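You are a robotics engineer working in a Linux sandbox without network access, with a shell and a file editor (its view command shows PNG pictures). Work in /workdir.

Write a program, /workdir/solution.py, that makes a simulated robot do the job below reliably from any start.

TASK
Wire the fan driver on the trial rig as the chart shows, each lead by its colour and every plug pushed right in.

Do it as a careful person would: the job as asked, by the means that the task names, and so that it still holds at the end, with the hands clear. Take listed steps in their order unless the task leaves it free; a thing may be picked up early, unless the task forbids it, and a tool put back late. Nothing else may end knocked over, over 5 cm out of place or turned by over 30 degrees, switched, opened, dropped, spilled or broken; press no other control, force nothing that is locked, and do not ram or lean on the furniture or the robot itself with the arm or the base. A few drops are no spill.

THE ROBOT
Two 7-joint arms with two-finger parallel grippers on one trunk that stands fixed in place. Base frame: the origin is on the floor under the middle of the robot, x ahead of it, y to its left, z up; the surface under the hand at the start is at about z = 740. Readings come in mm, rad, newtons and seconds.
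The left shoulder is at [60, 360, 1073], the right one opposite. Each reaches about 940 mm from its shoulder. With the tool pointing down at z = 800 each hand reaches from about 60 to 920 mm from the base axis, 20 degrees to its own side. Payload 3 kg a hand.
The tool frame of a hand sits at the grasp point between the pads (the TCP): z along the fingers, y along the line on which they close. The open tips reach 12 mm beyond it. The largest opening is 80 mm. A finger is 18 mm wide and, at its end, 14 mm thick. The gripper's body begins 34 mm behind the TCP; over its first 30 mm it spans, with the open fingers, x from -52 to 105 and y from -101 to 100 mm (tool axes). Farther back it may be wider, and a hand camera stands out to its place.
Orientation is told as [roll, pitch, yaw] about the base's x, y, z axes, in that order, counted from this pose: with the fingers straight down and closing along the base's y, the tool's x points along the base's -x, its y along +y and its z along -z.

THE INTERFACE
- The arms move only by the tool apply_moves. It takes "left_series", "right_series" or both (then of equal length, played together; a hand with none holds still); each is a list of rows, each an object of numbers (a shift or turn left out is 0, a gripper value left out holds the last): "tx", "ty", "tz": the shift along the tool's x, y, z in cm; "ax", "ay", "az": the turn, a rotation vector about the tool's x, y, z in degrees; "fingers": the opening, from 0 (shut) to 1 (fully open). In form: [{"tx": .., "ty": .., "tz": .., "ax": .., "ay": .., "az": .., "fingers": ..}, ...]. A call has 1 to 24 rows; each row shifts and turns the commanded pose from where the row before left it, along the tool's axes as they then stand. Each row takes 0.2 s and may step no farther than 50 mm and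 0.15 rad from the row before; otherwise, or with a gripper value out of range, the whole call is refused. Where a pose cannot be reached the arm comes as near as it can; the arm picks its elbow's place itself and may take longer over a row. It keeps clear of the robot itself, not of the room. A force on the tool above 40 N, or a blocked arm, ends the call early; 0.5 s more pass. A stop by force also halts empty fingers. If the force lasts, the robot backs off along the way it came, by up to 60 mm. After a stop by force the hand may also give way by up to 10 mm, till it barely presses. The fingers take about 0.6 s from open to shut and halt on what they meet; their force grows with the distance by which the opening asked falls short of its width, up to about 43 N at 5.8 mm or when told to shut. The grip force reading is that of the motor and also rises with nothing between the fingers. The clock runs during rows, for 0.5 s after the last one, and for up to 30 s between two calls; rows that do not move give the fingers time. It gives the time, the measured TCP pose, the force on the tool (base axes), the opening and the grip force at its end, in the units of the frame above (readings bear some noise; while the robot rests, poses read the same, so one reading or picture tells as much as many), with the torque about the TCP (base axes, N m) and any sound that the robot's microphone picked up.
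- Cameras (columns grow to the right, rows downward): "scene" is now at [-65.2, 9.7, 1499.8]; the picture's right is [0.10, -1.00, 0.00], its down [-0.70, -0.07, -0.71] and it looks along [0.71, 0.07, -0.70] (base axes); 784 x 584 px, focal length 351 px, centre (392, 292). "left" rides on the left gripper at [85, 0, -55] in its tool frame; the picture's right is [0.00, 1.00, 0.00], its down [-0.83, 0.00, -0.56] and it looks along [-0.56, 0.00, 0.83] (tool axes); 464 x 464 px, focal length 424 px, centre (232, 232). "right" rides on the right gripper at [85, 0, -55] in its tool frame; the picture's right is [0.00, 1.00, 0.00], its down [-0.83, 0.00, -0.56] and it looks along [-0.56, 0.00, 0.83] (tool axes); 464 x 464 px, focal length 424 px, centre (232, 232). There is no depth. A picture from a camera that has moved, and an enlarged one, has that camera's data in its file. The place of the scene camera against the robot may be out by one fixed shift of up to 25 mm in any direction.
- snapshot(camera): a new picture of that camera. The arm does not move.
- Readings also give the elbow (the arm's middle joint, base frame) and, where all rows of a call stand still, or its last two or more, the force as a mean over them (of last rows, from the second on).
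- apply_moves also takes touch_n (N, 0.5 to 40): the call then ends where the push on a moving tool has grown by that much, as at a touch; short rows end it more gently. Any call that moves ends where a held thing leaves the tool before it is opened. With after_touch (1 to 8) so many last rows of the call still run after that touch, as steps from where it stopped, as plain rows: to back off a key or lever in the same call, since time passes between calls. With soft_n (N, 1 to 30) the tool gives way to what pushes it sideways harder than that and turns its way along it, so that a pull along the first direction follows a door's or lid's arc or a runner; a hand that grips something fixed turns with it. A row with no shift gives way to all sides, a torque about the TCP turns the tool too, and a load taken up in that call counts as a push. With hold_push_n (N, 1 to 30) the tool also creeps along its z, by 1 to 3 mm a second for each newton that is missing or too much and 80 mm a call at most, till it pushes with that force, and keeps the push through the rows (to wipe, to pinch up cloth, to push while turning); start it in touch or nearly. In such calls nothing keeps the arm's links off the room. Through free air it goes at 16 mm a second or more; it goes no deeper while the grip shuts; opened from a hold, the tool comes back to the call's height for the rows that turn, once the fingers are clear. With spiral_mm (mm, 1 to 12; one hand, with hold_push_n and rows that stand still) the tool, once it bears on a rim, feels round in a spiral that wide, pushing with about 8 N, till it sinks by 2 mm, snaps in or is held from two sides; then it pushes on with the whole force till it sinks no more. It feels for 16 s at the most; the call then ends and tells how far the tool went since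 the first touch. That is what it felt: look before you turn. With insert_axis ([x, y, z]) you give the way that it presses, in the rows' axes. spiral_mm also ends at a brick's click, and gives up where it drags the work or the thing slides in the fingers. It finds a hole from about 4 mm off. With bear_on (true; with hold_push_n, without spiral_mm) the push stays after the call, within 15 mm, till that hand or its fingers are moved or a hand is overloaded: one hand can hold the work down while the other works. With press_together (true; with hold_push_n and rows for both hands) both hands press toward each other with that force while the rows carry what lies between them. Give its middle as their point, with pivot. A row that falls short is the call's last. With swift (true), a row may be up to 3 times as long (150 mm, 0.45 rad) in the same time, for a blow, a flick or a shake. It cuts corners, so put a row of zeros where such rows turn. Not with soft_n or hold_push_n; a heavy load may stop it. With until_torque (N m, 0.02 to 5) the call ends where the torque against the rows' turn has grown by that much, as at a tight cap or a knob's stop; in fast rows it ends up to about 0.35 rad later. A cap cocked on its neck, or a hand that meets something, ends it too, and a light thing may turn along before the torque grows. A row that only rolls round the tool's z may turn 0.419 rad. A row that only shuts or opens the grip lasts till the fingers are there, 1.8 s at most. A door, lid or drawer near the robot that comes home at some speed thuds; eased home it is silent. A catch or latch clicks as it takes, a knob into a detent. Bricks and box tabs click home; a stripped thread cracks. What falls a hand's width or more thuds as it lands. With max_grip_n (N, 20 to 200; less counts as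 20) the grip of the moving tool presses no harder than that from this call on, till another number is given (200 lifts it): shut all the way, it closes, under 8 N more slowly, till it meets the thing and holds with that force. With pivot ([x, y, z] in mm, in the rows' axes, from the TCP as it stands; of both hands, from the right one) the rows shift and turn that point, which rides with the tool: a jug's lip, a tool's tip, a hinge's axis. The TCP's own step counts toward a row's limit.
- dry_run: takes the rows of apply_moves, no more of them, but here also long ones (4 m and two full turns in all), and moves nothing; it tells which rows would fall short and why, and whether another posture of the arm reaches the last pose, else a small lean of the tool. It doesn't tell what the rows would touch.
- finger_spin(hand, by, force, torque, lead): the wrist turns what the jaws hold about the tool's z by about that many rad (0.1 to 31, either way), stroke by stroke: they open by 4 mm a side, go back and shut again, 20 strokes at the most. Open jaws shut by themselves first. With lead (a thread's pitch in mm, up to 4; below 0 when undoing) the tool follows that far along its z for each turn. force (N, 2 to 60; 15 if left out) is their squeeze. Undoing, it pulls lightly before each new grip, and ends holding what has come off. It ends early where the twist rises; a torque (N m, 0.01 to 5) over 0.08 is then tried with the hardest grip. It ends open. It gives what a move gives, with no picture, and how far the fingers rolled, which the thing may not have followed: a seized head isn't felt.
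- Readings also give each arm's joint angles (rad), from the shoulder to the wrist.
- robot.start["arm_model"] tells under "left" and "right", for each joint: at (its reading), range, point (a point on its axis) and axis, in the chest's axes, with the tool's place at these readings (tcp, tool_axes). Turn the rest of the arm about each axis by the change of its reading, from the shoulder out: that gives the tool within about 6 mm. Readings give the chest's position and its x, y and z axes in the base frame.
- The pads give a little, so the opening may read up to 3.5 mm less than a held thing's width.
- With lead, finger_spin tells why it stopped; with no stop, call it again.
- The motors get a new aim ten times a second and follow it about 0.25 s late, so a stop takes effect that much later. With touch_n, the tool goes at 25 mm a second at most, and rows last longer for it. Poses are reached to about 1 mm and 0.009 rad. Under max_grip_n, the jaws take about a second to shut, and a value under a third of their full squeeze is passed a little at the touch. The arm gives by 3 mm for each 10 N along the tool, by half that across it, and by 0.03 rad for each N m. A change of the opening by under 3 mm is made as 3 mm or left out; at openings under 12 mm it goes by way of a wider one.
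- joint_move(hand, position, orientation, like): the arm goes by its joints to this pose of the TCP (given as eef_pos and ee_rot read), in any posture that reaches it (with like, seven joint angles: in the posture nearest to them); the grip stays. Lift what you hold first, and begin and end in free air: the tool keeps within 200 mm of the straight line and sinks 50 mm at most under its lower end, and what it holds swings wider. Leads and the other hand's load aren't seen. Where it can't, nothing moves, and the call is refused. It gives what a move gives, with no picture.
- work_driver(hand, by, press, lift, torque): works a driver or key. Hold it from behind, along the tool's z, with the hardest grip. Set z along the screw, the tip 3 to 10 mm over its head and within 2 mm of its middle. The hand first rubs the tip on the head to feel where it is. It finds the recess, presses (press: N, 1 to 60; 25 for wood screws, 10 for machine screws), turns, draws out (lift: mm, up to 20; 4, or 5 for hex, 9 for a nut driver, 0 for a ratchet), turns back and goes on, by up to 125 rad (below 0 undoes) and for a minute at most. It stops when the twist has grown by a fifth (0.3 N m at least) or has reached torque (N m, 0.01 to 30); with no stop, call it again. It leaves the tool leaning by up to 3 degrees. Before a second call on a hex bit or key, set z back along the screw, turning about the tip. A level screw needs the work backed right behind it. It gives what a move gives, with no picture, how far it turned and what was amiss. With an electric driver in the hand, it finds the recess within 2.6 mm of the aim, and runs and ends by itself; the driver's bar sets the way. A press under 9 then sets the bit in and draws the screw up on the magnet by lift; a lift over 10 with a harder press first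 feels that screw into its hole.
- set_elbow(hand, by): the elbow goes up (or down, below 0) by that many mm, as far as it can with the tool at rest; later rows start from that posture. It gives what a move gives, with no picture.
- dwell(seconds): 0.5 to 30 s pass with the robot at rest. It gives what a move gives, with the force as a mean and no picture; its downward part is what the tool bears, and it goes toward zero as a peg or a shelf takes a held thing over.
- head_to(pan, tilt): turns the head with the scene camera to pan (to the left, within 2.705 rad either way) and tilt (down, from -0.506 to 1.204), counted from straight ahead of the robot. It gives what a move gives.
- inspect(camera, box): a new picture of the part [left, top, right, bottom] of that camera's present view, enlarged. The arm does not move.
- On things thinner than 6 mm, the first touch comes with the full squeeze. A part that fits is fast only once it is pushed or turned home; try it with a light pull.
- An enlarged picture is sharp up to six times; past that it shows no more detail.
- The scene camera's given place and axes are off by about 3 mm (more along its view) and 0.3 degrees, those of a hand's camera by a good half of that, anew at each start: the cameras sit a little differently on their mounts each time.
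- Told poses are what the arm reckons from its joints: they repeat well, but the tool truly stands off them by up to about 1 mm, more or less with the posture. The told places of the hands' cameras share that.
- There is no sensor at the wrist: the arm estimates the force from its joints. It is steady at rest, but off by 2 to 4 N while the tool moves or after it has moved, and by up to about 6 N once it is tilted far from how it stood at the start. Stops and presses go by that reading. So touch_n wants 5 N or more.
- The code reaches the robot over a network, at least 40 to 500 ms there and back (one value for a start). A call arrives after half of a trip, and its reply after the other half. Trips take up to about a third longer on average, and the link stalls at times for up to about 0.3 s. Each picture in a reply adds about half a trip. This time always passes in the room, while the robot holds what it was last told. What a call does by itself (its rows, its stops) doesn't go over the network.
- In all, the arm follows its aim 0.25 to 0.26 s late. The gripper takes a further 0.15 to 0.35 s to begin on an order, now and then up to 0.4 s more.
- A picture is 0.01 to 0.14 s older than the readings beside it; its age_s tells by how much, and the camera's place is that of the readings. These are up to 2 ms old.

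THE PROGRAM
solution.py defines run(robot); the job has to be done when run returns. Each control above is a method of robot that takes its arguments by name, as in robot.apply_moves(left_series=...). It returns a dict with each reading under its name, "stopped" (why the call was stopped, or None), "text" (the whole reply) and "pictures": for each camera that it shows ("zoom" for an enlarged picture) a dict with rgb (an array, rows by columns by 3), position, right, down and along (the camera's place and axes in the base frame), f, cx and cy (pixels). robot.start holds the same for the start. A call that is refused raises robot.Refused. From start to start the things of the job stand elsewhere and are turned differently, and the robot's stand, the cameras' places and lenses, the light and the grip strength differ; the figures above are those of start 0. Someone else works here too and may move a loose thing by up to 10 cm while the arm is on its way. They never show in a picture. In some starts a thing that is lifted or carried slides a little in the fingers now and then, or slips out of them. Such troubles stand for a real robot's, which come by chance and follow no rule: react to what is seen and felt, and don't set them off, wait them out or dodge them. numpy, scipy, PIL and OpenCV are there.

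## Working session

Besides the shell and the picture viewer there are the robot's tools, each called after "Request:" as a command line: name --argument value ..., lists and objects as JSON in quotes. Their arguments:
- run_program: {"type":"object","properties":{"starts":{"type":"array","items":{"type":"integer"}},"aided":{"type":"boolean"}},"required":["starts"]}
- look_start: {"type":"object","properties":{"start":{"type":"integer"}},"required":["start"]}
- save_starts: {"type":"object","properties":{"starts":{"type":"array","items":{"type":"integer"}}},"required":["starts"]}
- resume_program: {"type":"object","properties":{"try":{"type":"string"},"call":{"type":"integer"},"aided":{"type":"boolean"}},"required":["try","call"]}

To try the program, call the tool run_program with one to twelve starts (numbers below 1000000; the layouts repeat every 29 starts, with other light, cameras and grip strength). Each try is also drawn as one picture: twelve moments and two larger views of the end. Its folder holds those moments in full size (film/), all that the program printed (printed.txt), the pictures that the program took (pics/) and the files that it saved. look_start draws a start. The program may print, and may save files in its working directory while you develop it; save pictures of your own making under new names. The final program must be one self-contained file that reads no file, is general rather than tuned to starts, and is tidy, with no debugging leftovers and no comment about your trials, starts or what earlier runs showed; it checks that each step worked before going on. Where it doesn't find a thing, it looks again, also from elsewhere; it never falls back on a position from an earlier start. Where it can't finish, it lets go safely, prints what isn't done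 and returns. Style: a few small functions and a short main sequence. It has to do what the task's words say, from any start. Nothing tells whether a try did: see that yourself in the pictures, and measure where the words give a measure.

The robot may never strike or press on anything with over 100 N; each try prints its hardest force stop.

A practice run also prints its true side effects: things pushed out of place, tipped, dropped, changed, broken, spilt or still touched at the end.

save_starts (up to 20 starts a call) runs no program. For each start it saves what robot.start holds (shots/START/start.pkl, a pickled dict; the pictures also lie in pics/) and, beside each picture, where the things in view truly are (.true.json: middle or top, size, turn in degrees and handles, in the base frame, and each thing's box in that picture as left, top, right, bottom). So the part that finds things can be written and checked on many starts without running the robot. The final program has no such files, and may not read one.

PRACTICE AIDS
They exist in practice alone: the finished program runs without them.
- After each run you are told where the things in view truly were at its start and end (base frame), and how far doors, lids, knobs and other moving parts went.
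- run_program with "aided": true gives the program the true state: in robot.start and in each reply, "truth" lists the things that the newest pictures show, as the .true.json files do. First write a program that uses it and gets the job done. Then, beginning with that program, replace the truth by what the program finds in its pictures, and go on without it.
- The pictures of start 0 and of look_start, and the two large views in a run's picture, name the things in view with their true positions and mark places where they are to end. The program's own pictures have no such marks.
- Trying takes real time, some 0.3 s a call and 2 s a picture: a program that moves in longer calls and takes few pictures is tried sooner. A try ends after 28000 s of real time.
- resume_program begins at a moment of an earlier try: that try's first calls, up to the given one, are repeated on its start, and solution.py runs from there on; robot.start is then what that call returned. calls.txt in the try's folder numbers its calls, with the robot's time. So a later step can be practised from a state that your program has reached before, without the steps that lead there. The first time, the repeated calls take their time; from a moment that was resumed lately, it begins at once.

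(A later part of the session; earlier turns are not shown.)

Request:
run_program --starts '[1,3,6,15]' --aided true

```text
start 1: the program ran to its end; ended at 596 s after 534 calls; force stops 0; side effects: none; picture: runs/013_start1/film.png
truly, at the start (base frame, mm): red lead middle [639.0, 73.0, 743.0]; red plug middle [639.0, 329.0, 747.0], turned 180.0 degrees; red plug middle [640.0, -183.0, 747.0], turned 1.0 degrees; blue lead middle [727.0, -136.0, 743.0]; blue plug middle [731.0, 80.0, 747.0], turned 170.0 degrees; blue plug middle [723.0, -352.0, 747.0], turned 4.0 degrees; green lead middle [549.0, 4.0, 743.0]; green plug middle [604.0, 247.0, 747.0], turned 166.0 degrees; green plug middle [488.0, -238.0, 747.0], turned -12.0 degrees; yellow lead middle [524.0, -80.0, 743.0]; yellow plug middle [517.0, 222.0, 747.0], turned 1.0 degrees; yellow plug middle [534.0, -381.0, 747.0], turned -179.0 degrees
truly, at the end (base frame, mm): red lead middle [650.0, 131.0, 753.0]; red plug middle [746.0, 305.0, 774.0], turned 89.0 degrees; red plug middle [746.0, 27.0, 774.0], turned 95.0 degrees; blue lead middle [639.0, -98.0, 748.0]; blue plug middle [746.0, -27.0, 773.0], turned 82.0 degrees; blue plug middle [729.0, -230.0, 747.0], turned -112.0 degrees; green lead middle [631.0, 49.0, 754.0]; green plug middle [746.0, 185.0, 774.0], turned -75.0 degrees; green plug middle [746.0, -81.0, 774.0], turned 99.0 degrees; yellow lead middle [622.0, -118.0, 753.0]; yellow plug middle [746.0, 81.0, 774.0], turned -82.0 degrees; yellow plug middle [746.0, -310.0, 773.0], turned -102.0 degrees
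Not done: the blue plug is not home in socket 7 from the left.
jobs 12 laid 2 takefail 0 pushfail 2 clock 596 real 595

start 3: the program ran to its end; ended at 941 s after 815 calls; force stops 0; side effects: none; picture: runs/013_start3/film.png
truly, at the start (base frame, mm): red lead middle [609.0, -108.0, 743.0]; red plug middle [508.0, 107.0, 747.0], turned 40.0 degrees; red plug middle [613.0, -360.0, 747.0], turned 176.0 degrees; blue lead middle [549.0, 67.0, 744.0]; blue plug middle [543.0, 284.0, 747.0], turned 1.0 degrees; blue plug middle [536.0, -148.0, 747.0], turned 176.0 degrees; green lead middle [643.0, 107.0, 743.0]; green plug middle [647.0, 359.0, 747.0], turned 178.0 degrees; green plug middle [639.0, -144.0, 747.0], turned -1.0 degrees; yellow lead middle [498.0, 69.0, 743.0]; yellow plug middle [580.0, 351.0, 747.0], turned -18.0 degrees; yellow plug middle [475.0, -225.0, 747.0], turned 168.0 degrees; wiring chart middle [941.0, 112.0, 873.0], turned -91.0 degrees
truly, at the end (base frame, mm): red lead middle [627.0, 123.0, 753.0]; red plug middle [696.0, 305.0, 774.0], turned -90.0 degrees; red plug middle [696.0, 26.0, 774.0], turned -91.0 degrees; blue lead middle [622.0, -56.0, 755.0]; blue plug middle [696.0, -27.0, 774.0], turned -90.0 degrees; blue plug middle [696.0, -190.0, 774.0], turned -92.0 degrees; green lead middle [590.0, 81.0, 752.0]; green plug middle [696.0, 185.0, 774.0], turned 82.0 degrees; green plug middle [696.0, -81.0, 774.0], turned 91.0 degrees; yellow lead middle [573.0, -115.0, 750.0]; yellow plug middle [696.0, 81.0, 774.0], turned -58.0 degrees; yellow plug middle [696.0, -310.0, 774.0], turned 93.0 degrees
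Not done: the red plug is not home in socket 1 from the left.
Not done: the blue plug is not home in socket 7 from the left.
Not done: the yellow plug is not home in socket 8 from the left.
jobs 25 laid 11 takefail 0 pushfail 6 clock 940 real 1029

start 6: the program ran to its end; ended at 2536 s after 1726 calls; force stops 1, the hardest at 40 N; side effects: none; picture: runs/013_start6/film.png
truly, at the start (base frame, mm): red lead middle [718.0, 8.0, 743.0]; red plug middle [715.0, 264.0, 747.0], turned -180.0 degrees; red plug middle [726.0, -249.0, 747.0], turned 2.0 degrees; blue lead middle [704.0, -58.0, 743.0]; blue plug middle [727.0, 157.0, 747.0], turned 153.0 degrees; blue plug middle [680.0, -273.0, 747.0], turned 1.0 degrees; green lead middle [624.0, 156.0, 743.0]; green plug middle [656.0, 405.0, 747.0], turned 172.0 degrees; green plug middle [594.0, -93.0, 747.0], turned -7.0 degrees; yellow lead middle [553.0, -64.0, 743.0]; yellow plug middle [487.0, 230.0, 747.0], turned 13.0 degrees; yellow plug middle [617.0, -358.0, 747.0], turned -168.0 degrees
truly, at the end (base frame, mm): red lead middle [654.0, 185.0, 760.0]; red plug middle [746.0, 355.0, 774.0], turned -94.0 degrees; red plug middle [746.0, 77.0, 774.0], turned 88.0 degrees; blue lead middle [666.0, -10.0, 758.0]; blue plug middle [746.0, 23.0, 774.0], turned 88.0 degrees; blue plug middle [746.0, -140.0, 774.0], turned -91.0 degrees; green lead middle [555.0, -22.0, 749.0]; green plug middle [560.0, 75.0, 749.0], turned -53.0 degrees; green plug middle [746.0, -31.0, 774.0], turned -91.0 degrees; yellow lead middle [621.0, -75.0, 752.0]; yellow plug middle [746.0, 131.0, 774.0], turned -26.0 degrees; yellow plug middle [740.0, -260.0, 772.0], turned -143.0 degrees
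Not done: the green plug is not home in socket 2 from the left.
Not done: the yellow plug is not home in socket 8 from the left.
jobs 39 laid 30 takefail 1 pushfail 2 clock 2536 real 2325

start 15: the program ran to its end; ended at 1321 s after 1103 calls; force stops 0; side effects: none; picture: runs/013_start15/film.png
truly, at the start (base frame, mm): red lead middle [719.0, 4.0, 743.0]; red plug middle [695.0, 256.0, 747.0], turned -173.0 degrees; red plug middle [688.0, -245.0, 747.0], turned -8.0 degrees; blue lead middle [710.0, -139.0, 743.0]; blue plug middle [644.0, 65.0, 747.0], turned 58.0 degrees; blue plug middle [737.0, -353.0, 747.0], turned 175.0 degrees; green lead middle [635.0, -74.0, 743.0]; green plug middle [607.0, 176.0, 747.0], turned -18.0 degrees; green plug middle [660.0, -324.0, 747.0], turned 16.0 degrees; yellow lead middle [589.0, -8.0, 743.0]; yellow plug middle [634.0, 290.0, 747.0], turned -8.0 degrees; yellow plug middle [543.0, -305.0, 747.0], turned 171.0 degrees
truly, at the end (base frame, mm): red lead middle [681.0, 119.0, 756.0]; red plug middle [746.0, 305.0, 774.0], turned -93.0 degrees; red plug middle [746.0, 27.0, 773.0], turned 96.0 degrees; blue lead middle [646.0, -82.0, 759.0]; blue plug middle [746.0, -27.0, 773.0], turned 84.0 degrees; blue plug middle [743.0, -190.0, 773.0], turned 95.0 degrees; green lead middle [545.0, -105.0, 749.0]; green plug middle [541.0, -14.0, 748.0], turned -45.0 degrees; green plug middle [746.0, -81.0, 774.0], turned 94.0 degrees; yellow lead middle [624.0, -117.0, 750.0]; yellow plug middle [746.0, 81.0, 774.0], turned -80.0 degrees; yellow plug middle [746.0, -310.0, 773.0], turned -98.0 degrees
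Not done: the green plug is not home in socket 2 from the left.
Not done: the blue plug is not home in socket 7 from the left.
jobs 39 laid 26 takefail 5 pushfail 3 clock 1320 real 1628
```

```bash
cd /workdir; cat > dev/lg.sh <<'E'
#!/bin/sh
# compact log view
grep -v -e ' dry ' -e 'fit2' -e 'heard snap stop None' -e 'plug_in True' -e 'lift True' /workdir/runs/$1/log.txt | sed -e "s/np.float64//g; s/'//g; s/, elbow.*//; s/, grip, (-5.0.*//; s/  */ /g; s/ p-0.0)/)/g; s/ p0.0)/)/g; s/ 747.0 y/ y/g" | cut -c1-${2:-200}
E
chmod +x dev/lg.sh; dev/lg.sh 013_start1
```

```text
 13.7 c13 sight [-32. 16.8 1.9]
 34.9 c32 sight None
 47.3 c44 sight [-34.3 16.3 2.1]
 68.6 c63 sight None
 80.6 c75 sight [-30.9 16.8 2.2]
 101.8 c94 sight None
 116.6 c111 sight [-31.8 16.8 1.7]
 128.3 c119 sight [-29.7 14. -2.1]
 131.6 c120 RIG True (758.0 -0.7 0.0 y0) shift [-10.2 14.9 -17.3]
 131.6 c121 CHART (red, green, yellow, red, blue, green, blue, yellow)
 131.6 c124 SURVEY r(-120 -182 y-89) r(-119 329 y89) y(-228 -379 y-88) y(-242 222 y90) g(-273 -236 y-103) g(-154 247 y76) b(-38 -352 y-91) b(-28 81 y88) | in 
 131.6 c125 JOB (left, blue, (-27.6 80.7 y88), socket, None, grip, (-0.0 2.7 16.1 y-90 p-20.0)
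 140.5 c131 close (-28.7 81.5 y88) true [-26.5 80.8 747. ] t90
 145.6 c134 take True gap 26.0 z 763.5
 152.9 c138 laid (-169.6 -59.3 748.3 y85 p0.1) gap 26.0
 158.8 c144 SURVEY r(-119 329 y90) r(-121 -182 y-90) y(-228 -379 y-89) y(-242 222 y89) g(-154 247 y76) g(-273 -236 y-103) b(-183 -43 y95) b(-33 -366 y-112) | in 
 158.8 c145 JOB (right, blue, (-33.2 -366.4 y-112), socket, None, grip, (0.4 -2.6 16.1 y98 p-20.0)
 166.4 c151 close (-34.1 -367.7 y-113) true [ -32.2 -366.1 747. ] t90
 172.1 c154 take True gap 26.0 z 763.5
 178.5 c158 laid (-139.5 -387.2 747.5 y-85 p0.1) gap 26.0
 185.3 c165 SURVEY r(-121 -183 y-90) r(-119 329 y89) y(-227 -379 y-88) y(-242 222 y90) g(-273 -236 y-103) g(-154 247 y76) b(-139 -391 y-110) b(-188 -19 y137) | in 
 185.3 c167 JOB (right, blue, (-188.3 -18.8 y137), socket, 4
 196.2 c173 close (-186.8 -17.9 y136) true [-187.1 -17.2 747. ] t90
 200.5 c176 take True gap 12.7 z 755.4
 209.9 c183 sight [ 2.4 -1. -1.7]
 209.9 c183 held (-0.5 -0.6 -1.1 y0 p1.0) score 1.06 true [-53.3 -54. 829. ] t90 vs [-53.9 -55. 828. ]
 222.7 c196 push True [-29.7 -27. 781.7] -26.4/1 -24.6/5 -24.6/15 -21.4/14 -20.7/21 -16.5/17* -16.4/26 -16.4/5 end [-16.4 -27.1 781.8]
 232.0 c203 SURVEY r(-121 -182 y-90) r(-119 329 y89) y(-228 -379 y-88) y(-242 222 y89) g(-154 247 y76) g(-273 -236 y-103) b(-141 -353 y-84) | in 4:-2.2,0.0
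 232.0 c204 JOB (right, red, (-120.6 -182.5 y-90), socket, 3
 240.2 c210 close (-120.7 -182.5 y-90) true [-119.1 -181.6 747. ] t90
 244.5 c213 take True gap 13.0 z 755.6
 252.9 c220 sight [ 1.7 -1.1 -1.3]
 252.9 c220 held (0.1 -0.4 -1.0 y0 p1.0) score 1.06 true [-53. -0. 830.] t90 vs [-53.2 -1.1 828.4]
 266.6 c234 push True [-30.5 26.3 782.3] -27.5/3 -24.5/5 -22.8/7 -21.2/10 -18.0/10* -16.5/16 -16.5/23 -16.4/32 -16.6/1 end [-16.6 26.7 781.8]
 272.1 c240 SURVEY r(-118 336 y85) y(-228 -379 y-88) y(-242 222 y89) g(-273 -236 y-103) g(-154 247 y76) b(-144 -335 y-84) | in 3:-0.6,-0.0 4:-2.2,0.5
 272.1 c241 JOB (left, yellow, (-242.0 222.4 y89), socket, 2
 280.6 c247 close (-239.5 221.1 y90) true [-239.7 224.1 747. ] t90
 285.4 c250 take True gap 13.0 z 755.1
 293.8 c257 sight [-1.4 0.2 1.4]
 293.8 c257 held (-1.8 -0.6 1.9 y-0 p-0.5) score 1.10 true [-50.7 52. 829. ] t90 vs [-54.7 51.8 831. ]
 306.7 c270 push True [-31.7 82.2 781.8] -28.6/1 -26.1/4 -24.6/7 -23.0/12 -19.3/11* -18.8/18 -18.6/27 -18.7/2 end [-18.7 81.5 782.1]
 312.2 c276 SURVEY r(-118 336 y85) y(-227 -378 y-88) g(-273 -237 y-103) g(-154 247 y76) b(-144 -335 y-84) | in 2:-0.6,-0.1 3:-0.8,0.0 4:-2.3,0.5
 312.2 c277 JOB (right, green, (-272.6 -236.6 y-103), socket, 5
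 321.0 c283 close (-272.6 -235.7 y-103) true [-271.4 -235.7 747. ] t90
 325.3 c286 take True gap 13.2 z 754.9
 334.1 c293 sight [ 1.4 -1.1 -1.5]
 334.1 c293 held (2.7 -0.6 -0.9 y0 p0.7) score 0.95 true [ -52.6 -108. 830. ] t90 vs [ -51.1 -109.6 828.6]
 347.9 c307 push True [-32.9 -81.4 782. ] -30.3/2 -27.2/3 -25.5/7 -24.0/11 -22.8/17 -21.0/18 -18.2/23* -18.1/31 -18.2/3 end [-18.2 -80.7 781.2]
 353.6 c310 off right [-2.3 0. -2.3] ang 0.2 F [1.2 1.6 0.6]
 355.3 c314 SURVEY r(-118 336 y85) y(-227 -378 y-88) g(-156 248 y80) b(-144 -335 y-84) | in 2:-0.3,-0.1 3:-0.5,-0.0 4:-2.0,0.5 5:-0.6,0.5
 355.3 c315 JOB (right, blue, (-143.8 -335.1 y-84), socket, 6
 363.0 c321 close (-144.5 -335.3 y-85) true [-143. -334.5 747. ] t90
 367.4 c324 take True gap 12.7 z 755.0
 375.6 c331 sight [ 1.9 -1.5 -2.5]
 375.6 c331 held (-0.7 -0.6 -0.5 y0 p0.8) score 0.95 true [ -52.3 -217. 830. ] t91 vs [ -53.5 -219. 828.9]
 388.4 c344 push True [ -29.7 -190.5 780.2] -27.0/3 -25.9/10 -23.7/14 -22.8/20 -18.7/17* -18.3/23 -15.8/28 -15.8/7 end [ -15.8 -190.2 780.9]
 424.7 c371 SURVEY r(-118 336 y85) y(-227 -378 y-88) g(-156 248 y79) | in 6:-2.7,-2.4 2:-0.4,-0.1 3:-0.5,-0.0 4:-2.3,0.5 5:-0.5,0.4
 424.7 c372 JOB (right, blue, (-15.7 -192.1 774.0 y0), socket, 6
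 431.7 c378 close (-15.6 -191.2 774.0 y-0) true [ -13.1 -189.2 773. ] t92
 437.0 c381 take True gap 12.7 z 782.0
 445.2 c390 push False [ -20.3 -190.4 782. ] -20.3/11 -20.1/17 -20.0/26 -17.9/30 -16.5/26 -13.6/26 -11.8/29 -11.7/36 -15.5/-15 end [ -15.5 -190.2 781.3]
 450.7 c396 SURVEY r(-118 336 y85) y(-227 -379 y-88) g(-156 248 y80) | in 2:-0.6,-0.0 3:-0.6,-0.0 4:-2.3,0.5 5:-0.8,0.4 6:-5.3,0.2
 450.7 c397 JOB (right, blue, (-18.3 -189.5 774.0 y0), socket, 6
 458.3 c403 close (-18.4 -191.1 774.0 y0) true [ -16.1 -189.2 774. ] t91
 462.6 c406 take True gap 12.7 z 781.5
 470.0 c416 !! apply_moves heard pop stop None
 471.9 c416 push False [ -23.3 -190.8 781.5] -23.3/10 -22.1/16 -19.7/18 -19.4/27 -17.9/27 -16.1/27 -13.7/27 -11.9/29 -11.8/32 -23.0/-1* end [ -23. -191.5 781.3]
 476.9 c422 SURVEY r(-118 336 y85) y(-227 -379 y-88) g(-156 248 y80) b(-31 -229 y-17) | in 2:-0.6,-0.1 3:-0.6,-0.0 4:-2.2,0.5 5:-0.6,0.4
 476.9 c423 JOB (left, red, (-117.9 335.6 y85), socket, 0
 484.7 c429 close (-115.4 335.4 y86) true [-115. 337.4 747. ] t90
 489.0 c432 take True gap 12.7 z 755.6
 497.1 c439 sight [-1.1 1.3 2. ]
 497.1 c439 held (-1.6 -0.3 1.6 y0 p0.2) score 1.11 true [-51.4 276. 829. ] t90 vs [-55.1 275.8 830.8]
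 510.9 c453 push True [-31.8 305.9 782.7] -28.4/2 -26.1/2 -24.0/5 -22.6/10 -21.0/15 -17.7/14* -16.7/19 -16.6/29 -16.7/1 end [-16.7 306. 782. ]
 517.1 c460 SURVEY y(-227 -379 y-88) g(-156 248 y80) b(-31 -230 y-18) | in 0:1.0,0.1 2:-0.2,-0.1 3:-0.1,-0.0 4:-1.9,0.6 5:-0.4,0.3
 517.1 c461 JOB (left, green, (-155.6 247.8 y80), socket, 1
 524.6 c467 close (-153.8 246.8 y81) true [-153.5 249.6 747. ] t90
 529.1 c470 take True gap 12.7 z 755.2
 537.4 c477 sight [-1. 1.1 1.6]
 537.4 c477 held (2.4 -0.3 0.4 y-0 p-1.5) score 0.97 true [-51.1 156. 829. ] t90 vs [-50.9 155.8 829.4]
 552.0 c492 push True [-36.3 186.6 782.9] -32.9/1 -29.9/2 -26.9/2 -24.8/6 -23.3/10 -22.2/15 -19.4/13* -17.7/17 -17.2/26 -17.3/3 end [-17.3 185.9 781.7]
 556.8 c498 SURVEY y(-227 -378 y-88) b(-31 -230 y-18) | in 0:0.9,0.0 1:0.3,0.0 2:-0.3,-0.2 3:-0.2,-0.2 4:-2.2,0.9 5:-0.5,0.3
 556.8 c499 JOB (right, yellow, (-227.2 -378.4 y-88), socket, 7
 564.8 c505 close (-227.8 -378.2 y-89) true [-226.2 -378. 747. ] t90
 569.1 c508 take True gap 13.0 z 755.1
 577.7 c515 sight [-0.4 -1.5 -1.8]
 577.7 c515 held (0.1 -0.3 -0.6 y0 p1.5) score 1.08 true [ -51. -337. 829.] t90 vs [ -52.4 -338.5 827.7]
 590.5 c528 push True [ -33.4 -309.9 781.1] -30.4/2 -27.6/2 -25.4/7 -23.7/10 -20.5/10* -20.1/18 -20.0/28 -20.1/6 end [ -20.1 -310. 781. ]
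 595.7 c534 SURVEY b(-31 -229 y-18) | in 0:0.9,0.1 1:0.2,0.1 2:-0.4,-0.1 3:-0.2,-0.0 4:-2.0,1.0 5:-0.5,0.5 7:-1.4,0.2
 595.7 c534 JOB None
```

```bash
cd /workdir; dev/lg.sh 013_start3 170 | grep -v -e ' close ' -e 'take True' | cut -d' ' -f3- | head -120
```

```text
c13 sight [-3.6 19.1 -0.1]
c20 sight [ 4.4 17.6 -1.7]
c21 RIG True (713.2 1.2 0.0 y1) shift [ 8.2 18.6 -7.1]
c22 CHART (red, green, yellow, red, blue, green, blue, yellow)
c25 SURVEY r(-101 -357 y-93) r(-198 109 y148) y(-124 353 y71) y(-237 -222 y-102) g(-58 359 y88) g(-72 -142 y-89) b(-175 -146 y-93) b(-162 286 y94) | in 
c26 JOB (right, green, (-71.7 -142.3 y-89), socket, None, grip, (-0.0 -2.7 16.1 y90 p-20.0)
c39 laid (-124.2 -121.8 748.3 y-85 p0.2) gap 26.2
c45 SURVEY r(-101 -358 y-94) r(-198 109 y148) y(-124 353 y71) y(-237 -222 y-102) g(-58 358 y92) g(-123 -120 y-80) b(-175 -146 y-93) b(-162 286 y94) | in 
c46 JOB (left, green, (-57.8 357.9 y92), socket, None, grip, (-0.0 2.7 16.1 y-90 p-20.0)
c59 laid (-214.4 338.7 747.4 y85) gap 26.2
c66 SURVEY r(-100 -358 y-94) r(-198 110 y147) y(-123 353 y71) y(-236 -222 y-102) g(-210 343 y89) g(-121 -130 y-99) b(-175 -146 y-93) b(-161 286 y94) | in 
c67 JOB (right, red, (-99.8 -357.8 y-94), socket, None, grip, (-0.0 -2.7 16.1 y90 p-20.0)
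c80 laid (-139.1 -337.5 747.7 y-85 p-0.1) gap 26.2
c86 SURVEY r(-139 -342 y-106) r(-196 113 y147) y(-123 353 y71) y(-236 -222 y-103) g(-211 346 y93) g(-120 -134 y-102) b(-175 -146 y-94) b(-161 286 y93) | in 
c87 JOB (right, green, (-119.8 -133.8 y-102), socket, 5
c103 sight [ 2.1 -0.2 -1.6]
c103 held (3.0 1.5 -1.3 y-0 p-0.1) score 0.93 true [ -56.2 -107.7 830. ] t91 vs [ -48.4 -106.9 827.7]
c117 push True [-31.9 -83. 781.8] -29.6/-1 -26.7/2 -25.1/5 -23.9/9 -22.6/14 -19.3/14* -18.4/21 -18.0/28 -18.2/0 end [-18.2 -82.8 781.6]
c124 SURVEY r(-140 -341 y-107) r(-198 111 y144) y(-123 353 y71) y(-236 -222 y-101) g(-204 310 y98) b(-175 -146 y-94) b(-162 286 y94) | in 5:-1.5,0.4
c125 JOB (right, blue, (-175.3 -146.2 y-94), socket, 6
c144 sight [ 0.6 -0.6 -1.2]
c144 held (0.2 1.5 -0.7 y-0 p1.6) score 0.93 true [ -57.5 -147.7 830. ] t90 vs [ -52.8 -146.7 828.7]
c157 push True [ -32.7 -191.4 782.3] -29.8/2 -27.9/4 -25.2/6 -23.9/13 -20.2/9* -19.8/18 -19.7/27 -19.9/3 end [ -19.9 -191.6 781.9]
c163 SURVEY r(-141 -342 y-107) r(-202 106 y137) y(-125 346 y77) y(-236 -222 y-102) g(-207 306 y84) b(-195 159 y104) | in 5:-1.5,0.5 6:-3.9,1.0
c164 JOB (right, blue, (-16.9 -188.7 774.0 y0), socket, 6
c178 push False [ -21.9 -191.8 782.1] -21.8/9 -21.7/18 -21.6/28 -21.6/33 -21.8/4 end [ -21.8 -191.8 782.1]
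c184 SURVEY r(-141 -341 y-107) r(-202 106 y137) y(-125 346 y76) y(-236 -222 y-102) g(-206 306 y85) b(-195 159 y105) | in 5:-1.4,0.5 6:-3.6,1.0
c185 JOB (right, blue, (-16.6 -188.7 774.0 y0), socket, 6
c200 push False [ -21.1 -192.1 782.5] -20.9/10 -20.8/19 -20.7/28 -20.6/31 -20.6/34 -20.8/1 end [ -20.8 -192. 782.4]
c227 SURVEY r(-141 -341 y-108) r(-202 106 y137) y(-125 346 y76) y(-236 -222 y-102) g(-206 306 y84) b(-195 159 y105) | in 6:-3.8,-1.1 5:-1.3,0.5
c228 JOB (left, green, (-206.4 306.4 y84), socket, 1
c244 sight [-2.2 0.3 0.4]
c244 held (-0.5 1.0 -4.2 y-0 p22.5) score 0.94 true [-52.8 157.3 829. ] t91 vs [-53.7 158. 825.2]
c244 plug_in False
c247 laid (-244.9 267.1 747.2 y85 p0.1) gap 12.8
c274 SURVEY r(-141 -341 y-107) r(-202 106 y137) y(-125 346 y76) y(-236 -222 y-102) g(-240 269 y84) b(-196 158 y102) | in 6:-3.3,-1.4 5:-1.5,0.5
c275 JOB (right, red, (-141.2 -341.0 y-107), socket, 3
c291 sight [ 3. -0.3 -1.5]
c291 held (0.1 1.5 -0.5 y-0 p1.4) score 1.07 true [-58.2 -0.7 830. ] t90 vs [-53.7 0.2 829. ]
c304 push True [-29.6 25.4 781.7] -26.3/1 -25.9/8 -22.7/11 -21.4/15 -17.4/12* -17.4/20 -17.3/29 -17.5/4 end [-17.5 25.5 781.7]
c331 SURVEY r(-204 100 y148) y(-124 347 y78) y(-236 -223 y-102) g(-238 269 y83) b(-197 163 y101) | in 6:-3.2,-1.3 3:-0.5,0.5 5:-1.5,0.5
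c332 JOB (left, yellow, (-124.3 347.2 y78), socket, 2
c348 sight [-3.2 -0.1 0.4]
c348 held (-3.4 1.1 2.1 y0 p1.5) score 1.09 true [-52.7 53.3 829. ] t90 vs [-55.3 55. 830.5]
c361 push True [-31.4 80. 780.3] -29.1/1 -26.8/4 -25.3/8 -22.2/9* -21.1/13 -21.1/22 -20.6/29 -20.7/0 end [-20.7 79.8 780.9]
c367 SURVEY r(-202 103 y148) y(-232 -227 y-93) g(-238 269 y83) b(-200 166 y105) | in 2:-0.1,-0.5 3:-0.4,0.4 5:-1.5,0.5 6:-3.5,1.0
c368 JOB (left, blue, (-200.1 165.7 y105), socket, 4
c379 off left [-1.1 1.3 -2.4] ang 0.3 F [ 0.3 -0.6 -0.6]
c382 off left [-1.2 1.5 -2.4] ang 0.2 F [ 0.5 -1.3 -1.4]
c384 sight [-2.9 -0.2 -0.3]
c384 held (-2.6 0.8 1.1 y-0 p1.9) score 1.01 true [-55.7 -54.7 828. ] t89 vs [-56.3 -53.4 828.4]
c385 off left [-1.1 0.5 -2.4] ang 0.1 F [ 0.2 -3. -0.6]
c387 off left [-0.7 1. -2.5] ang 0.2 F [ 0.3 -1.2 -0.2]
c389 off left [-1.1 1.2 -2.7] ang 0.1 F [ 0.2 -2.4 -0.4]
c397 push True [-32.8 -27.9 780.8] -29.2/1 -27.3/5 -26.0/8 -22.8/9 -21.0/14* -21.0/21 -20.8/29 -20.9/3 end [-20.9 -28.2 781.4]
c404 SURVEY r(-217 77 y149) y(-232 -227 y-93) g(-238 269 y83) | in 2:-0.2,-0.0 3:-0.3,0.5 4:-1.0,0.4 5:-1.5,0.6 6:-3.5,1.1
c407 JOB (right, yellow, (-232.1 -227.0 y-93), socket, 7
c423 sight [-1.1 -0.9 -1.5]
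c423 held (-1.9 1.5 -0.6 y-0 p2.2) score 1.09 true [ -57.2 -337.7 830. ] t90 vs [ -54.9 -336.3 829.2]
c435 push True [ -31.2 -312. 781.6] -29.0/3 -27.0/6 -25.5/10 -22.7/13 -20.7/15* -20.7/24 -20.8/1 end [ -20.8 -312. 781.6]
c462 SURVEY r(-212 34 y-172) g(-238 267 y84) | in 6:-3.0,-1.3 7:-4.4,0.8 2:-0.1,0.0 3:-0.2,0.5 4:-0.9,0.5 5:-1.5,0.6
c463 JOB (right, yellow, (-17.4 -308.7 774.0 y0), socket, 7
c477 push False [ -22.4 -312. 782. ] -22.4/10 -22.2/18 -22.1/27 -22.1/33 -22.3/4 end [ -22.3 -311.9 782.1]
c483 SURVEY r(-212 34 y-172) g(-238 267 y84) | in 2:-0.3,0.0 3:-0.3,0.5 4:-1.0,0.4 5:-1.5,0.6 6:2.8,1.2 7:-4.6,0.5
c484 JOB (right, yellow, (-17.6 -309.0 774.0 y0), socket, 7
c498 push False [ -21.2 -311.5 781.5] -21.1/8 -21.0/17 -20.9/25 -20.8/31 -21.0/-1 end [ -21. -311.5 781.5]
c504 SURVEY r(-212 34 y-172) g(-238 267 y84) | in 2:-0.2,0.0 3:-0.2,0.0 4:-1.0,0.0 5:-1.5,0.5 6:-3.6,1.0 7:-4.1,0.5
c505 JOB (left, red, (-212.0 33.9 y-172), socket, 0
c524 sight [-0.6 0.8 -0. ]
c524 held (-0.3 0.9 0.7 y0 p1.0) score 1.02 true [-51.1 346.3 829. ] t90 vs [-52.7 347.4 829.7]
c537 push True [-32.1 304.1 781.5] -29.6/1 -27.8/4 -26.2/9 -25.4/14 -23.2/18 -20.1/18* -20.1/30 -20.2/-0 end [-20.2 303.9 781.7]
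c544 SURVEY g(-242 273 y61) | in 0:3.4,0.2 2:-0.2,-0.0 3:0.0,0.0 4:-0.8,0.7 5:-1.5,1.0 6:-3.3,1.5 7:-4.0,0.8
c545 JOB (left, red, (-9.6 304.2 774.0 y0), socket, 0
c560 push False [-19.4 304. 781.9] -19.3/8 -19.2/18 -19.1/27 -19.1/29 -19.0/32 -19.2/-1 end [-19.2 304. 781.9]
c586 SURVEY g(-242 273 y61) | in 6:-3.5,-1.0 7:-4.0,0.8 2:-0.2,-0.5 3:-0.1,-0.0 4:-0.9,0.5 5:-1.5,0.6 0:3.5,0.5
c587 JOB (left, red, (-9.5 304.5 774.0 y0), socket, 0
c601 push False [-19.2 304. 781.8] -19.2/9 -19.0/18 -18.9/27 -18.9/30 -19.1/-0 end [-19.1 304. 781.8]
c607 SURVEY g(-242 273 y61) | in 0:3.7,0.5 2:-0.3,-0.5 3:-0.1,-0.1 4:-1.0,0.5 5:-1.5,0.6 6:2.3,1.3 7:-4.0,0.8
c608 JOB (left, green, (-242.1 273.2 y61), socket, 1
c624 sight [-1.7 0.5 -0.3]
c624 held (-0.3 1.0 -2.3 y-0 p14.3) score 0.96 true [-53.8 156.3 829. ] t90 vs [-53.3 157.5 826.4]
c624 plug_in False
c627 laid (-244.9 253.9 y85 p0.1) gap 12.9
c634 SURVEY g(-241 257 y61) | in 0:3.7,0.5 2:-0.3,0.0 3:-0.2,-0.1 4:-1.0,0.6 5:-1.5,0.8 6:-3.5,1.5 7:-4.0,0.8
c636 JOB (left, green, (-240.6 257.5 y61), socket, None, grip, (-0.0 4.9 15.5 y-90 p-28.0)
c649 laid (-244.6 237.1 748.2 y85 p-0.1) gap 26.2
c656 SURVEY g(-238 239 y55) | in 0:3.7,0.5 2:-0.1,-0.0 3:-0.1,-0.1 4:-0.9,1.0 5:-1.5,0.9 6:-3.5,1.5 7:-4.1,0.8
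c657 JOB (left, green, (-237.9 238.9 y55), socket, 1
c673 sight [-1.9 0.3 -0. ]
c673 held (-0.1 0.9 -2.5 y0 p14.4) score 0.95 true [-52.8 156.3 829. ] t90 vs [-53.2 157.2 826.7]
c673 plug_in False
c676 laid (-244.8 219.5 747.2 y85 p0.1) gap 12.8
c683 SURVEY g(-240 224 y52) | in 0:3.6,0.5 2:-0.1,0.0 3:-0.1,-0.1 4:-0.9,1.0 5:-1.5,1.0 6:-3.3,1.5 7:-4.3,0.8
c686 JOB (left, green, (-240.2 223.8 y52), socket, None, grip, (-0.4 2.6 16.1 y-82 p-20.0)
c699 laid (-245.3 203.7 747.3 y85 p0.1) gap 26.2
c702 off left [ -2.3 -160.6 -124.6] ang 11.3 F [ 0.8 -2.4 0.5]
c706 SURVEY g(-239 206 y46) | in 0:3.9,0.5 2:-0.1,-0.0 3:-0.1,-0.1 4:-0.8,1.0 5:-1.5,1.0 6:-3.5,1.5 7:-4.0,0.6
c707 JOB (left, green, (-238.7 206.2 y46), socket, 1
c723 sight [-1.3 0.3 -0.2]
c723 held (-0.7 0.9 -2.6 y-0 p14.4) score 0.95 true [-53.8 157.3 830. ] t90 vs [-53.4 158.2 827.1]
c723 plug_in False
c726 laid (-244.9 186.4 747.5 y85 p-0.1) gap 12.8
c733 SURVEY g(-240 192 y46) | in 0:3.9,0.5 2:-0.1,0.0 3:-0.0,-0.1 4:-0.8,1.0 5:-1.5,1.0 6:-3.5,1.6 7:-4.2,0.7
c737 JOB (left, green, (-240.5 192.2 y46), socket, None, grip, (-0.7 4.8 15.5 y-82 p-28.0)
c750 laid (-244.7 171.7 747.9 y85 p-0.1) gap 26.2
c757 SURVEY g(-234 172 y42) | in 0:3.7,0.5 2:-0.1,-0.0 3:-0.1,-0.5 4:-0.9,1.0 5:-1.5,0.9 6:-3.5,1.6 7:-4.1,0.8
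c758 JOB (left, green, (-233.9 172.0 y42), socket, None, grip, (-0.0 2.7 16.1 y-90 p-20.0)
c771 laid (-214.3 172.3 747.2 y85) gap 26.2
c778 SURVEY g(-206 173 y31) | in 0:3.8,0.5 2:-0.2,-0.0 3:-0.1,-0.5 4:-0.8,1.0 5:-1.5,1.0 6:-3.4,1.5 7:-4.0,0.8
c779 JOB (left, green, (-205.7 172.7 y31), socket, 1
c795 sight [-1.5 0.2 -0.1]
c795 held (1.0 0.8 -0.2 y0 p1.2) score 0.95 true [-52.8 157.3 829. ] t90 vs [-52.5 158.2 829.3]
c809 push True [-35.3 184. 781.4] -31.8/0 -29.4/1 -27.9/4 -26.5/9 -25.3/15 -21.7/15* -21.0/20 -20.9/30 -21.1/0 end [-21.1 183.6 782. ]
c815 SURVEY | in 0:3.8,0.4 1:1.8,0.2 2:-0.1,0.0 3:0.0,-0.4 4:-0.8,1.0 5:-1.5,1.0 6:-3.3,1.5 7:-4.2,0.8
c815 JOB None
```

```bash
cd /workdir; dev/lg.sh 013_start6 150 | grep -v -e ' close ' -e 'take True' -e ' off ' -e 'sight \[' | sed -e 's/ | in.*//; s/, socket//; s/, grip, (.* y/ G/' | cut -d' ' -f3- | head -75; echo; dev/lg.sh 013_start15 170 | grep -e 'take F' -e 'push F' -e 'held' -e '!!' -e 'None$' | cut -d' ' -f3- | head -40
```

```text
c21 RIG True (759.8 49.3 0.0 y-0) shift [-2.3 3.3 -9.3]
c22 CHART (red, green, yellow, red, blue, green, blue, yellow)
c25 SURVEY r(-43 214 y90) r(-35 -298 y-90) y(-144 -406 y-77) y(-272 180 y101) g(-102 355 y81) g(-165 -144 y-96) b(-32 107 y83) b(-80 -322 y-95) 
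c26 JOB (left, blue, (-32.0 106.8 y83), None G-90 p-20.0)
c39 laid (-185.1 86.1 747.7 y85 p0.2) gap 26.2
c46 SURVEY r(-43 211 y87) r(-39 -290 y-65) y(-144 -406 y-77) y(-272 180 y101) g(-102 355 y82) g(-165 -144 y-96) b(-79 -309 y-95) b(-185 88 y88) 
c47 JOB (right, red, (-39.1 -289.9 y-65), None G90 p-20.0)
c60 laid (-244.0 -230.3 747.8 y-85 p-0.1) gap 26.2
c67 SURVEY r(-45 194 y87) r(-254 -240 y-95) y(-144 -407 y-78) y(-272 180 y101) g(-102 355 y82) g(-165 -144 y-96) b(-76 -310 y-97) b(-185 93 y95)
c68 JOB (right, blue, (-76.2 -310.2 y-97), None G90 p-20.0)
c81 laid (-125.0 -210.5 747.4 y-85 p-0.1) gap 26.2
c87 SURVEY r(-46 194 y88) r(-259 -243 y-99) y(-144 -407 y-78) y(-272 180 y101) g(-102 355 y82) g(-165 -144 y-96) b(-126 -213 y-108) b(-208 140 
c88 JOB (left, green, (-102.1 355.2 y82), None G-90 p-20.0)
c101 laid (-139.6 334.6 747.8 y85 p0.2) gap 26.2
c107 SURVEY r(-46 194 y88) r(-259 -244 y-99) y(-144 -407 y-78) y(-272 180 y101) g(-137 336 y81) g(-169 -152 y-108) b(-125 -213 y-111) b(-207 14
c108 JOB (left, red, (-46.3 194.2 y88), None G-90 p-20.0)
c121 !! apply_moves heard None stop stopped in row 7 (left hand): the force on the tool changed by as much as was asked; the commanded pose now
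c121 laid (-214.7 213.2 747.7 y85 p0.1) gap 26.2
c127 SURVEY r(-212 218 y100) r(-259 -250 y-122) y(-143 -406 y-78) y(-270 180 y101) g(-138 337 y81) g(-169 -153 y-111) b(-124 -214 y-117) b(-227
c128 JOB (left, yellow, (-270.5 180.2 y101), 2
c144 held (-4.3 -1.0 1.3 y-0 p1.9) score 1.04 true [-54. 54.5 829. ] t90 vs [-57.6 52.4 830.3]
c156 push True [-27.4 81.4 780.7] -25.9/5 -23.8/10 -23.0/15 -21.9/22 -18.0/21* -17.3/29 -17.3/5 end [-17.3 81.2 781.1]
c163 SURVEY r(-212 218 y100) r(-258 -251 y-126) y(-143 -407 y-77) g(-138 337 y81) g(-169 -153 y-112) b(-124 -214 y-117) b(-227 156 y120)
c164 JOB (right, red, (-258.4 -251.2 y-126), 3
c180 held (-3.0 0.0 2.0 y0 p1.3) score 1.07 true [-53.7 -0.5 830. ] t90 vs [-56.7 -0.9 831. ]
c193 push True [-31. 26.7 781.9] -27.8/1 -26.2/5 -24.8/10 -23.6/16 -21.3/20 -18.4/21* -18.3/32 -18.4/5 end [-18.4 27.6 781.2]
c200 SURVEY r(-188 225 y94) y(-143 -407 y-77) g(-138 337 y80) g(-167 -152 y-114) b(-124 -214 y-118) b(-227 156 y121)
c201 JOB (left, blue, (-227.4 156.4 y121), 4
c217 held (-0.5 -1.0 1.1 y-0 p1.1) score 0.99 true [-53.6 -53.5 829. ] t90 vs [-53.4 -55.8 830. ]
c230 push True [-30.6 -27.4 781. ] -28.0/-1 -26.2/3 -26.1/13 -22.1/15 -19.9/17 -17.7/17* -17.6/28 -17.7/2 end [-17.7 -27.1 781.7]
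c237 SURVEY r(-186 225 y78) y(-143 -407 y-77) g(-138 337 y81) g(-168 -152 y-114) b(-138 -211 y-121)
c238 JOB (right, green, (-167.5 -152.5 y-114), 5
c254 held (0.6 -0.5 -2.0 y-0 p13.5) score 0.90 true [ -52.3 -108.5 828. ] t90 vs [ -52.3 -109.3 826.5]
c254 plug_in False
c257 laid (-139.7 -112.9 747.1 y-85 p0.1) gap 12.8
c264 SURVEY r(-185 226 y68) y(-143 -406 y-76) g(-141 315 y89) g(-119 -154 y-74) b(-136 -213 y-124)
c265 JOB (right, blue, (-136.2 -212.8 y-124), 6
c284 held (0.8 -0.2 -0.0 y-0 p-0.4) score 0.91 true [ -53.2 -147.5 829. ] t90 vs [ -52.6 -147.9 829.6]
c298 push True [ -31.9 -189. 783. ] -29.0/3 -26.6/4 -24.5/7 -23.1/11 -21.0/16 -18.6/16* -18.3/25 -17.7/34 -17.9/2 end [ -17.9 -189.3 782.7]
c325 SURVEY r(-185 226 y68) y(-144 -406 y-76) g(-141 315 y90) g(-116 -151 y-73)
c326 JOB (left, red, (-185.1 225.6 y68), 0
c348 held (-3.9 -0.9 1.7 y0 p1.8) score 1.04 true [-55.7 262.5 829. ] t90 vs [-57.1 261.2 830.1]
c362 push True [-30.3 304.6 782.7] -27.3/0 -25.3/3 -23.4/6 -22.3/11 -19.9/14 -17.3/15* -17.2/23 -17.2/30 -17.4/-0 end [-17.4 305.1 781.5]
c389 SURVEY y(-144 -406 y-75) g(-141 315 y89) g(-118 -153 y-73)
c390 JOB (left, green, (-141.0 315.1 y89), 1
c406 held (-1.1 -1.1 -3.4 y0 p22.3) score 0.95 true [-55.3 156.5 829. ] t90 vs [-54.3 155.1 825. ]
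c406 plug_in False
c409 laid (-155.5 295.0 747.3 y85) gap 13.0
c436 SURVEY y(-143 -406 y-75) g(-154 294 y85) g(-119 -156 y-69)
c437 JOB (right, green, (-118.6 -155.8 y-69), None G90 p-20.0)
c450 laid (-155.2 -134.7 748.6 y-85 p0.3) gap 26.2
c477 SURVEY y(-143 -406 y-75) g(-153 295 y88) g(-151 -148 y-77)
c478 JOB (right, yellow, (-143.3 -406.0 y-75), 7
c494 held (-5.1 -0.1 2.2 y0 p2.6) score 1.01 true [ -53.5 -337.5 829. ] t90 vs [ -58.2 -337.6 831.2]
c494 plug_in False
c497 laid (-155.0 -386.6 747.3 y-85 p-0.1) gap 12.8
c524 SURVEY y(-156 -387 y-76) g(-153 295 y88) g(-148 -153 y-80)
c525 JOB (right, green, (-148.4 -153.3 y-80), 5
c541 held (-0.7 -0.3 2.6 y0 p11.2) score 0.99 true [ -54.3 -108.5 831. ] t79 vs [ -53.5 -109. 831.9]
c555 push True [-32.7 -80.1 780.7] -29.9/3 -26.7/3 -24.8/6 -23.3/11 -21.0/14 -18.3/14* -18.2/26 -18.1/33 -18.1/4 end [-18.1 -80.1 779.7]
c582 SURVEY y(-156 -388 y-74) g(-156 290 y91)
c583 JOB (right, yellow, (-155.8 -388.1 y-74), None G90 p-20.0)
c596 laid (-168.7 -367.0 748.0 y-85 p0.5) gap 26.2
c623 SURVEY y(-169 -368 y-68) g(-156 290 y91)
c624 JOB (left, green, (-156.0 289.8 y91), 1
c640 held (-2.9 -1.1 -3.5 y-0 p23.3) score 0.93 true [-55.3 158.5 829. ] t90 vs [-55.9 156.3 825.3]
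c640 plug_in False
c643 laid (-169.8 271.2 747.6 y85 p-0.1) gap 13.0
c670 SURVEY y(-169 -368 y-68) g(-170 269 y82)
c671 JOB (right, yellow, (-169.5 -367.7 y-68), 7
c687 held (-4.6 -0.3 2.1 y0 p2.5) score 1.01 true [ -53.5 -336.5 829. ] t90 vs [ -58.3 -336.4 831.6]
push True [ -26.9 -309.1 780.8] -25.4/5 -23.6/11 -22.4/15 -20.4/17 -17.9/19* -17.8/30 -17.9/1 end [ -17.9 -309.1 781.6]
SURVEY g(-170 269 y82)
JOB (right, yellow, (-15.5 -308.5 774.0 y0), 7
!! apply_moves heard None stop stopped in row 1 (right hand): the force on the tool passed its limit at 40 N (the readings are from after 

c143 held (0.9 -0.1 0.3 y0 p0.9) score 1.04 true [-51.9 -55.2 828. ] t90 vs [-50.8 -55.2 827.9]
c180 held (1.0 -0.3 -0.2 y0 p0.9) score 1.07 true [-54.5 -2.1 830. ] t90 vs [-52.1 -2. 829.3]
c219 held (-0.0 0.2 0.3 y0 p1.4) score 1.08 true [ -54. -337.1 830. ] t90 vs [ -52.8 -337.8 829.1]
c235 push False [ -31.4 -310.6 781.8] -29.0/0 -27.0/3 -25.9/8 -24.2/12 -23.2/17 -21.6/20 -18.6/22 -16.1/22 -13.5/22 -13.5/31 -31.3/-3 end [ -31.3 -309.9 780.9]
c242 held (-7.8 -0.3 -0.3 y-0 p-0.2) score 1.10 true [ -63. -338.1 830. ] t92 vs [ -61.4 -338.2 828.9]
c269 held (-2.6 -0.3 2.2 y0 p0.9) score 1.04 true [-50.5 275.8 830. ] t90 vs [-54.6 276.1 830.7]
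c305 held (-4.2 -0.2 2.9 y0 p1.2) score 1.07 true [-50.1 52.8 829. ] t90 vs [-55.7 53.1 830.7]
c341 held (0.8 -0.3 -2.0 y-0 p14.1) score 0.95 true [-50.3 157.8 828. ] t92 vs [-51.3 157.6 825.3]
c368 held (2.7 -0.1 -1.4 y-0) score 0.97 true [ -54.3 -109.1 829. ] t90 vs [ -50.7 -109. 827.3]
c409 held (-0.0 -0.2 0.1 y0 p0.9) score 0.94 true [ -54.6 -148.1 829. ] t90 vs [ -53.3 -148.6 828.9]
c447 push False [ -18.4 -189.8 781.8] -18.4/6 -18.3/15 -17.5/23 -14.3/21 -12.5/25 -12.5/34 -14.0/-19 end [ -14. -190. 780.4]
c473 push False [ -21. -189.8 781.6] -21.0/7 -19.8/14 -19.4/24 -18.1/23 -16.3/24 -14.4/24 -12.2/24 -12.2/26 -12.2/29 -15.8/-17 end [ -15.8 -189.8 780.4]
c547 held (1.3 -0.4 -2.7 y-0 p14.4) score 0.94 true [-50.3 155.8 830. ] t90 vs [-51.1 155.6 826.6]
c617 held (-1.2 -0.2 -0.5 y-0 p1.6) score 1.08 true [ -55. -337.1 830. ] t90 vs [ -54.2 -337.6 829.1]
c655 held (1.8 -0.9 -2.8 y-0 p14.3) score 0.94 true [-50.3 156.8 830. ] t90 vs [-50.8 156.2 827. ]
c679 take False gap 47.6 z 837.9
c700 held (1.2 -0.4 -2.3 y-0 p14.2) score 0.95 true [-51.3 156.9 830. ] t90 vs [-52.3 156.7 826.5]
c725 take False gap 48.6 z 837.2
c767 held (0.7 -0.4 -2.9 y0 p14.7) score 0.95 true [-51.4 154.9 829. ] t90 vs [-52.5 154.9 826.2]
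c790 take False gap 48.4 z 838.3
c811 held (2.7 -0.3 -2.6 y0 p14.2) score 0.95 true [-50.3 155.8 830. ] t90 vs [-51. 155.4 826.4]
c861 held (1.1 -0.4 -2.9 y0 p14.5) score 0.94 true [-50.3 156.8 830. ] t90 vs [-51.5 156.7 826.7]
held (-0.5 -0.4 -3.7 y-0 p22.4) score 0.95 true [-52.3 156.9 829. ] t90 vs [-53.9 156.5 824.9]
held (-1.6 -0.5 -3.0 y0 p22.4) score 0.95 true [-52.3 156.9 830. ] t90 vs [-54.7 156.4 825.8]
take False gap 48.1 z 837.9
held (0.9 -0.4 -0.8 y0 p13.3) score 0.97 true [-50.3 156.8 830. ] t86 vs [-52. 156.5 828.2]
take False gap 47.8 z 836.9
held (-1.0 -0.5 -0.7 y0 p13.6) score 0.96 true [-52.3 156.9 831. ] t89 vs [-54.4 157. 828.3]
!! apply_moves heard None stop stopped in row 1 (right hand): the held thing left the tool; the commanded pose is now the measured one
```

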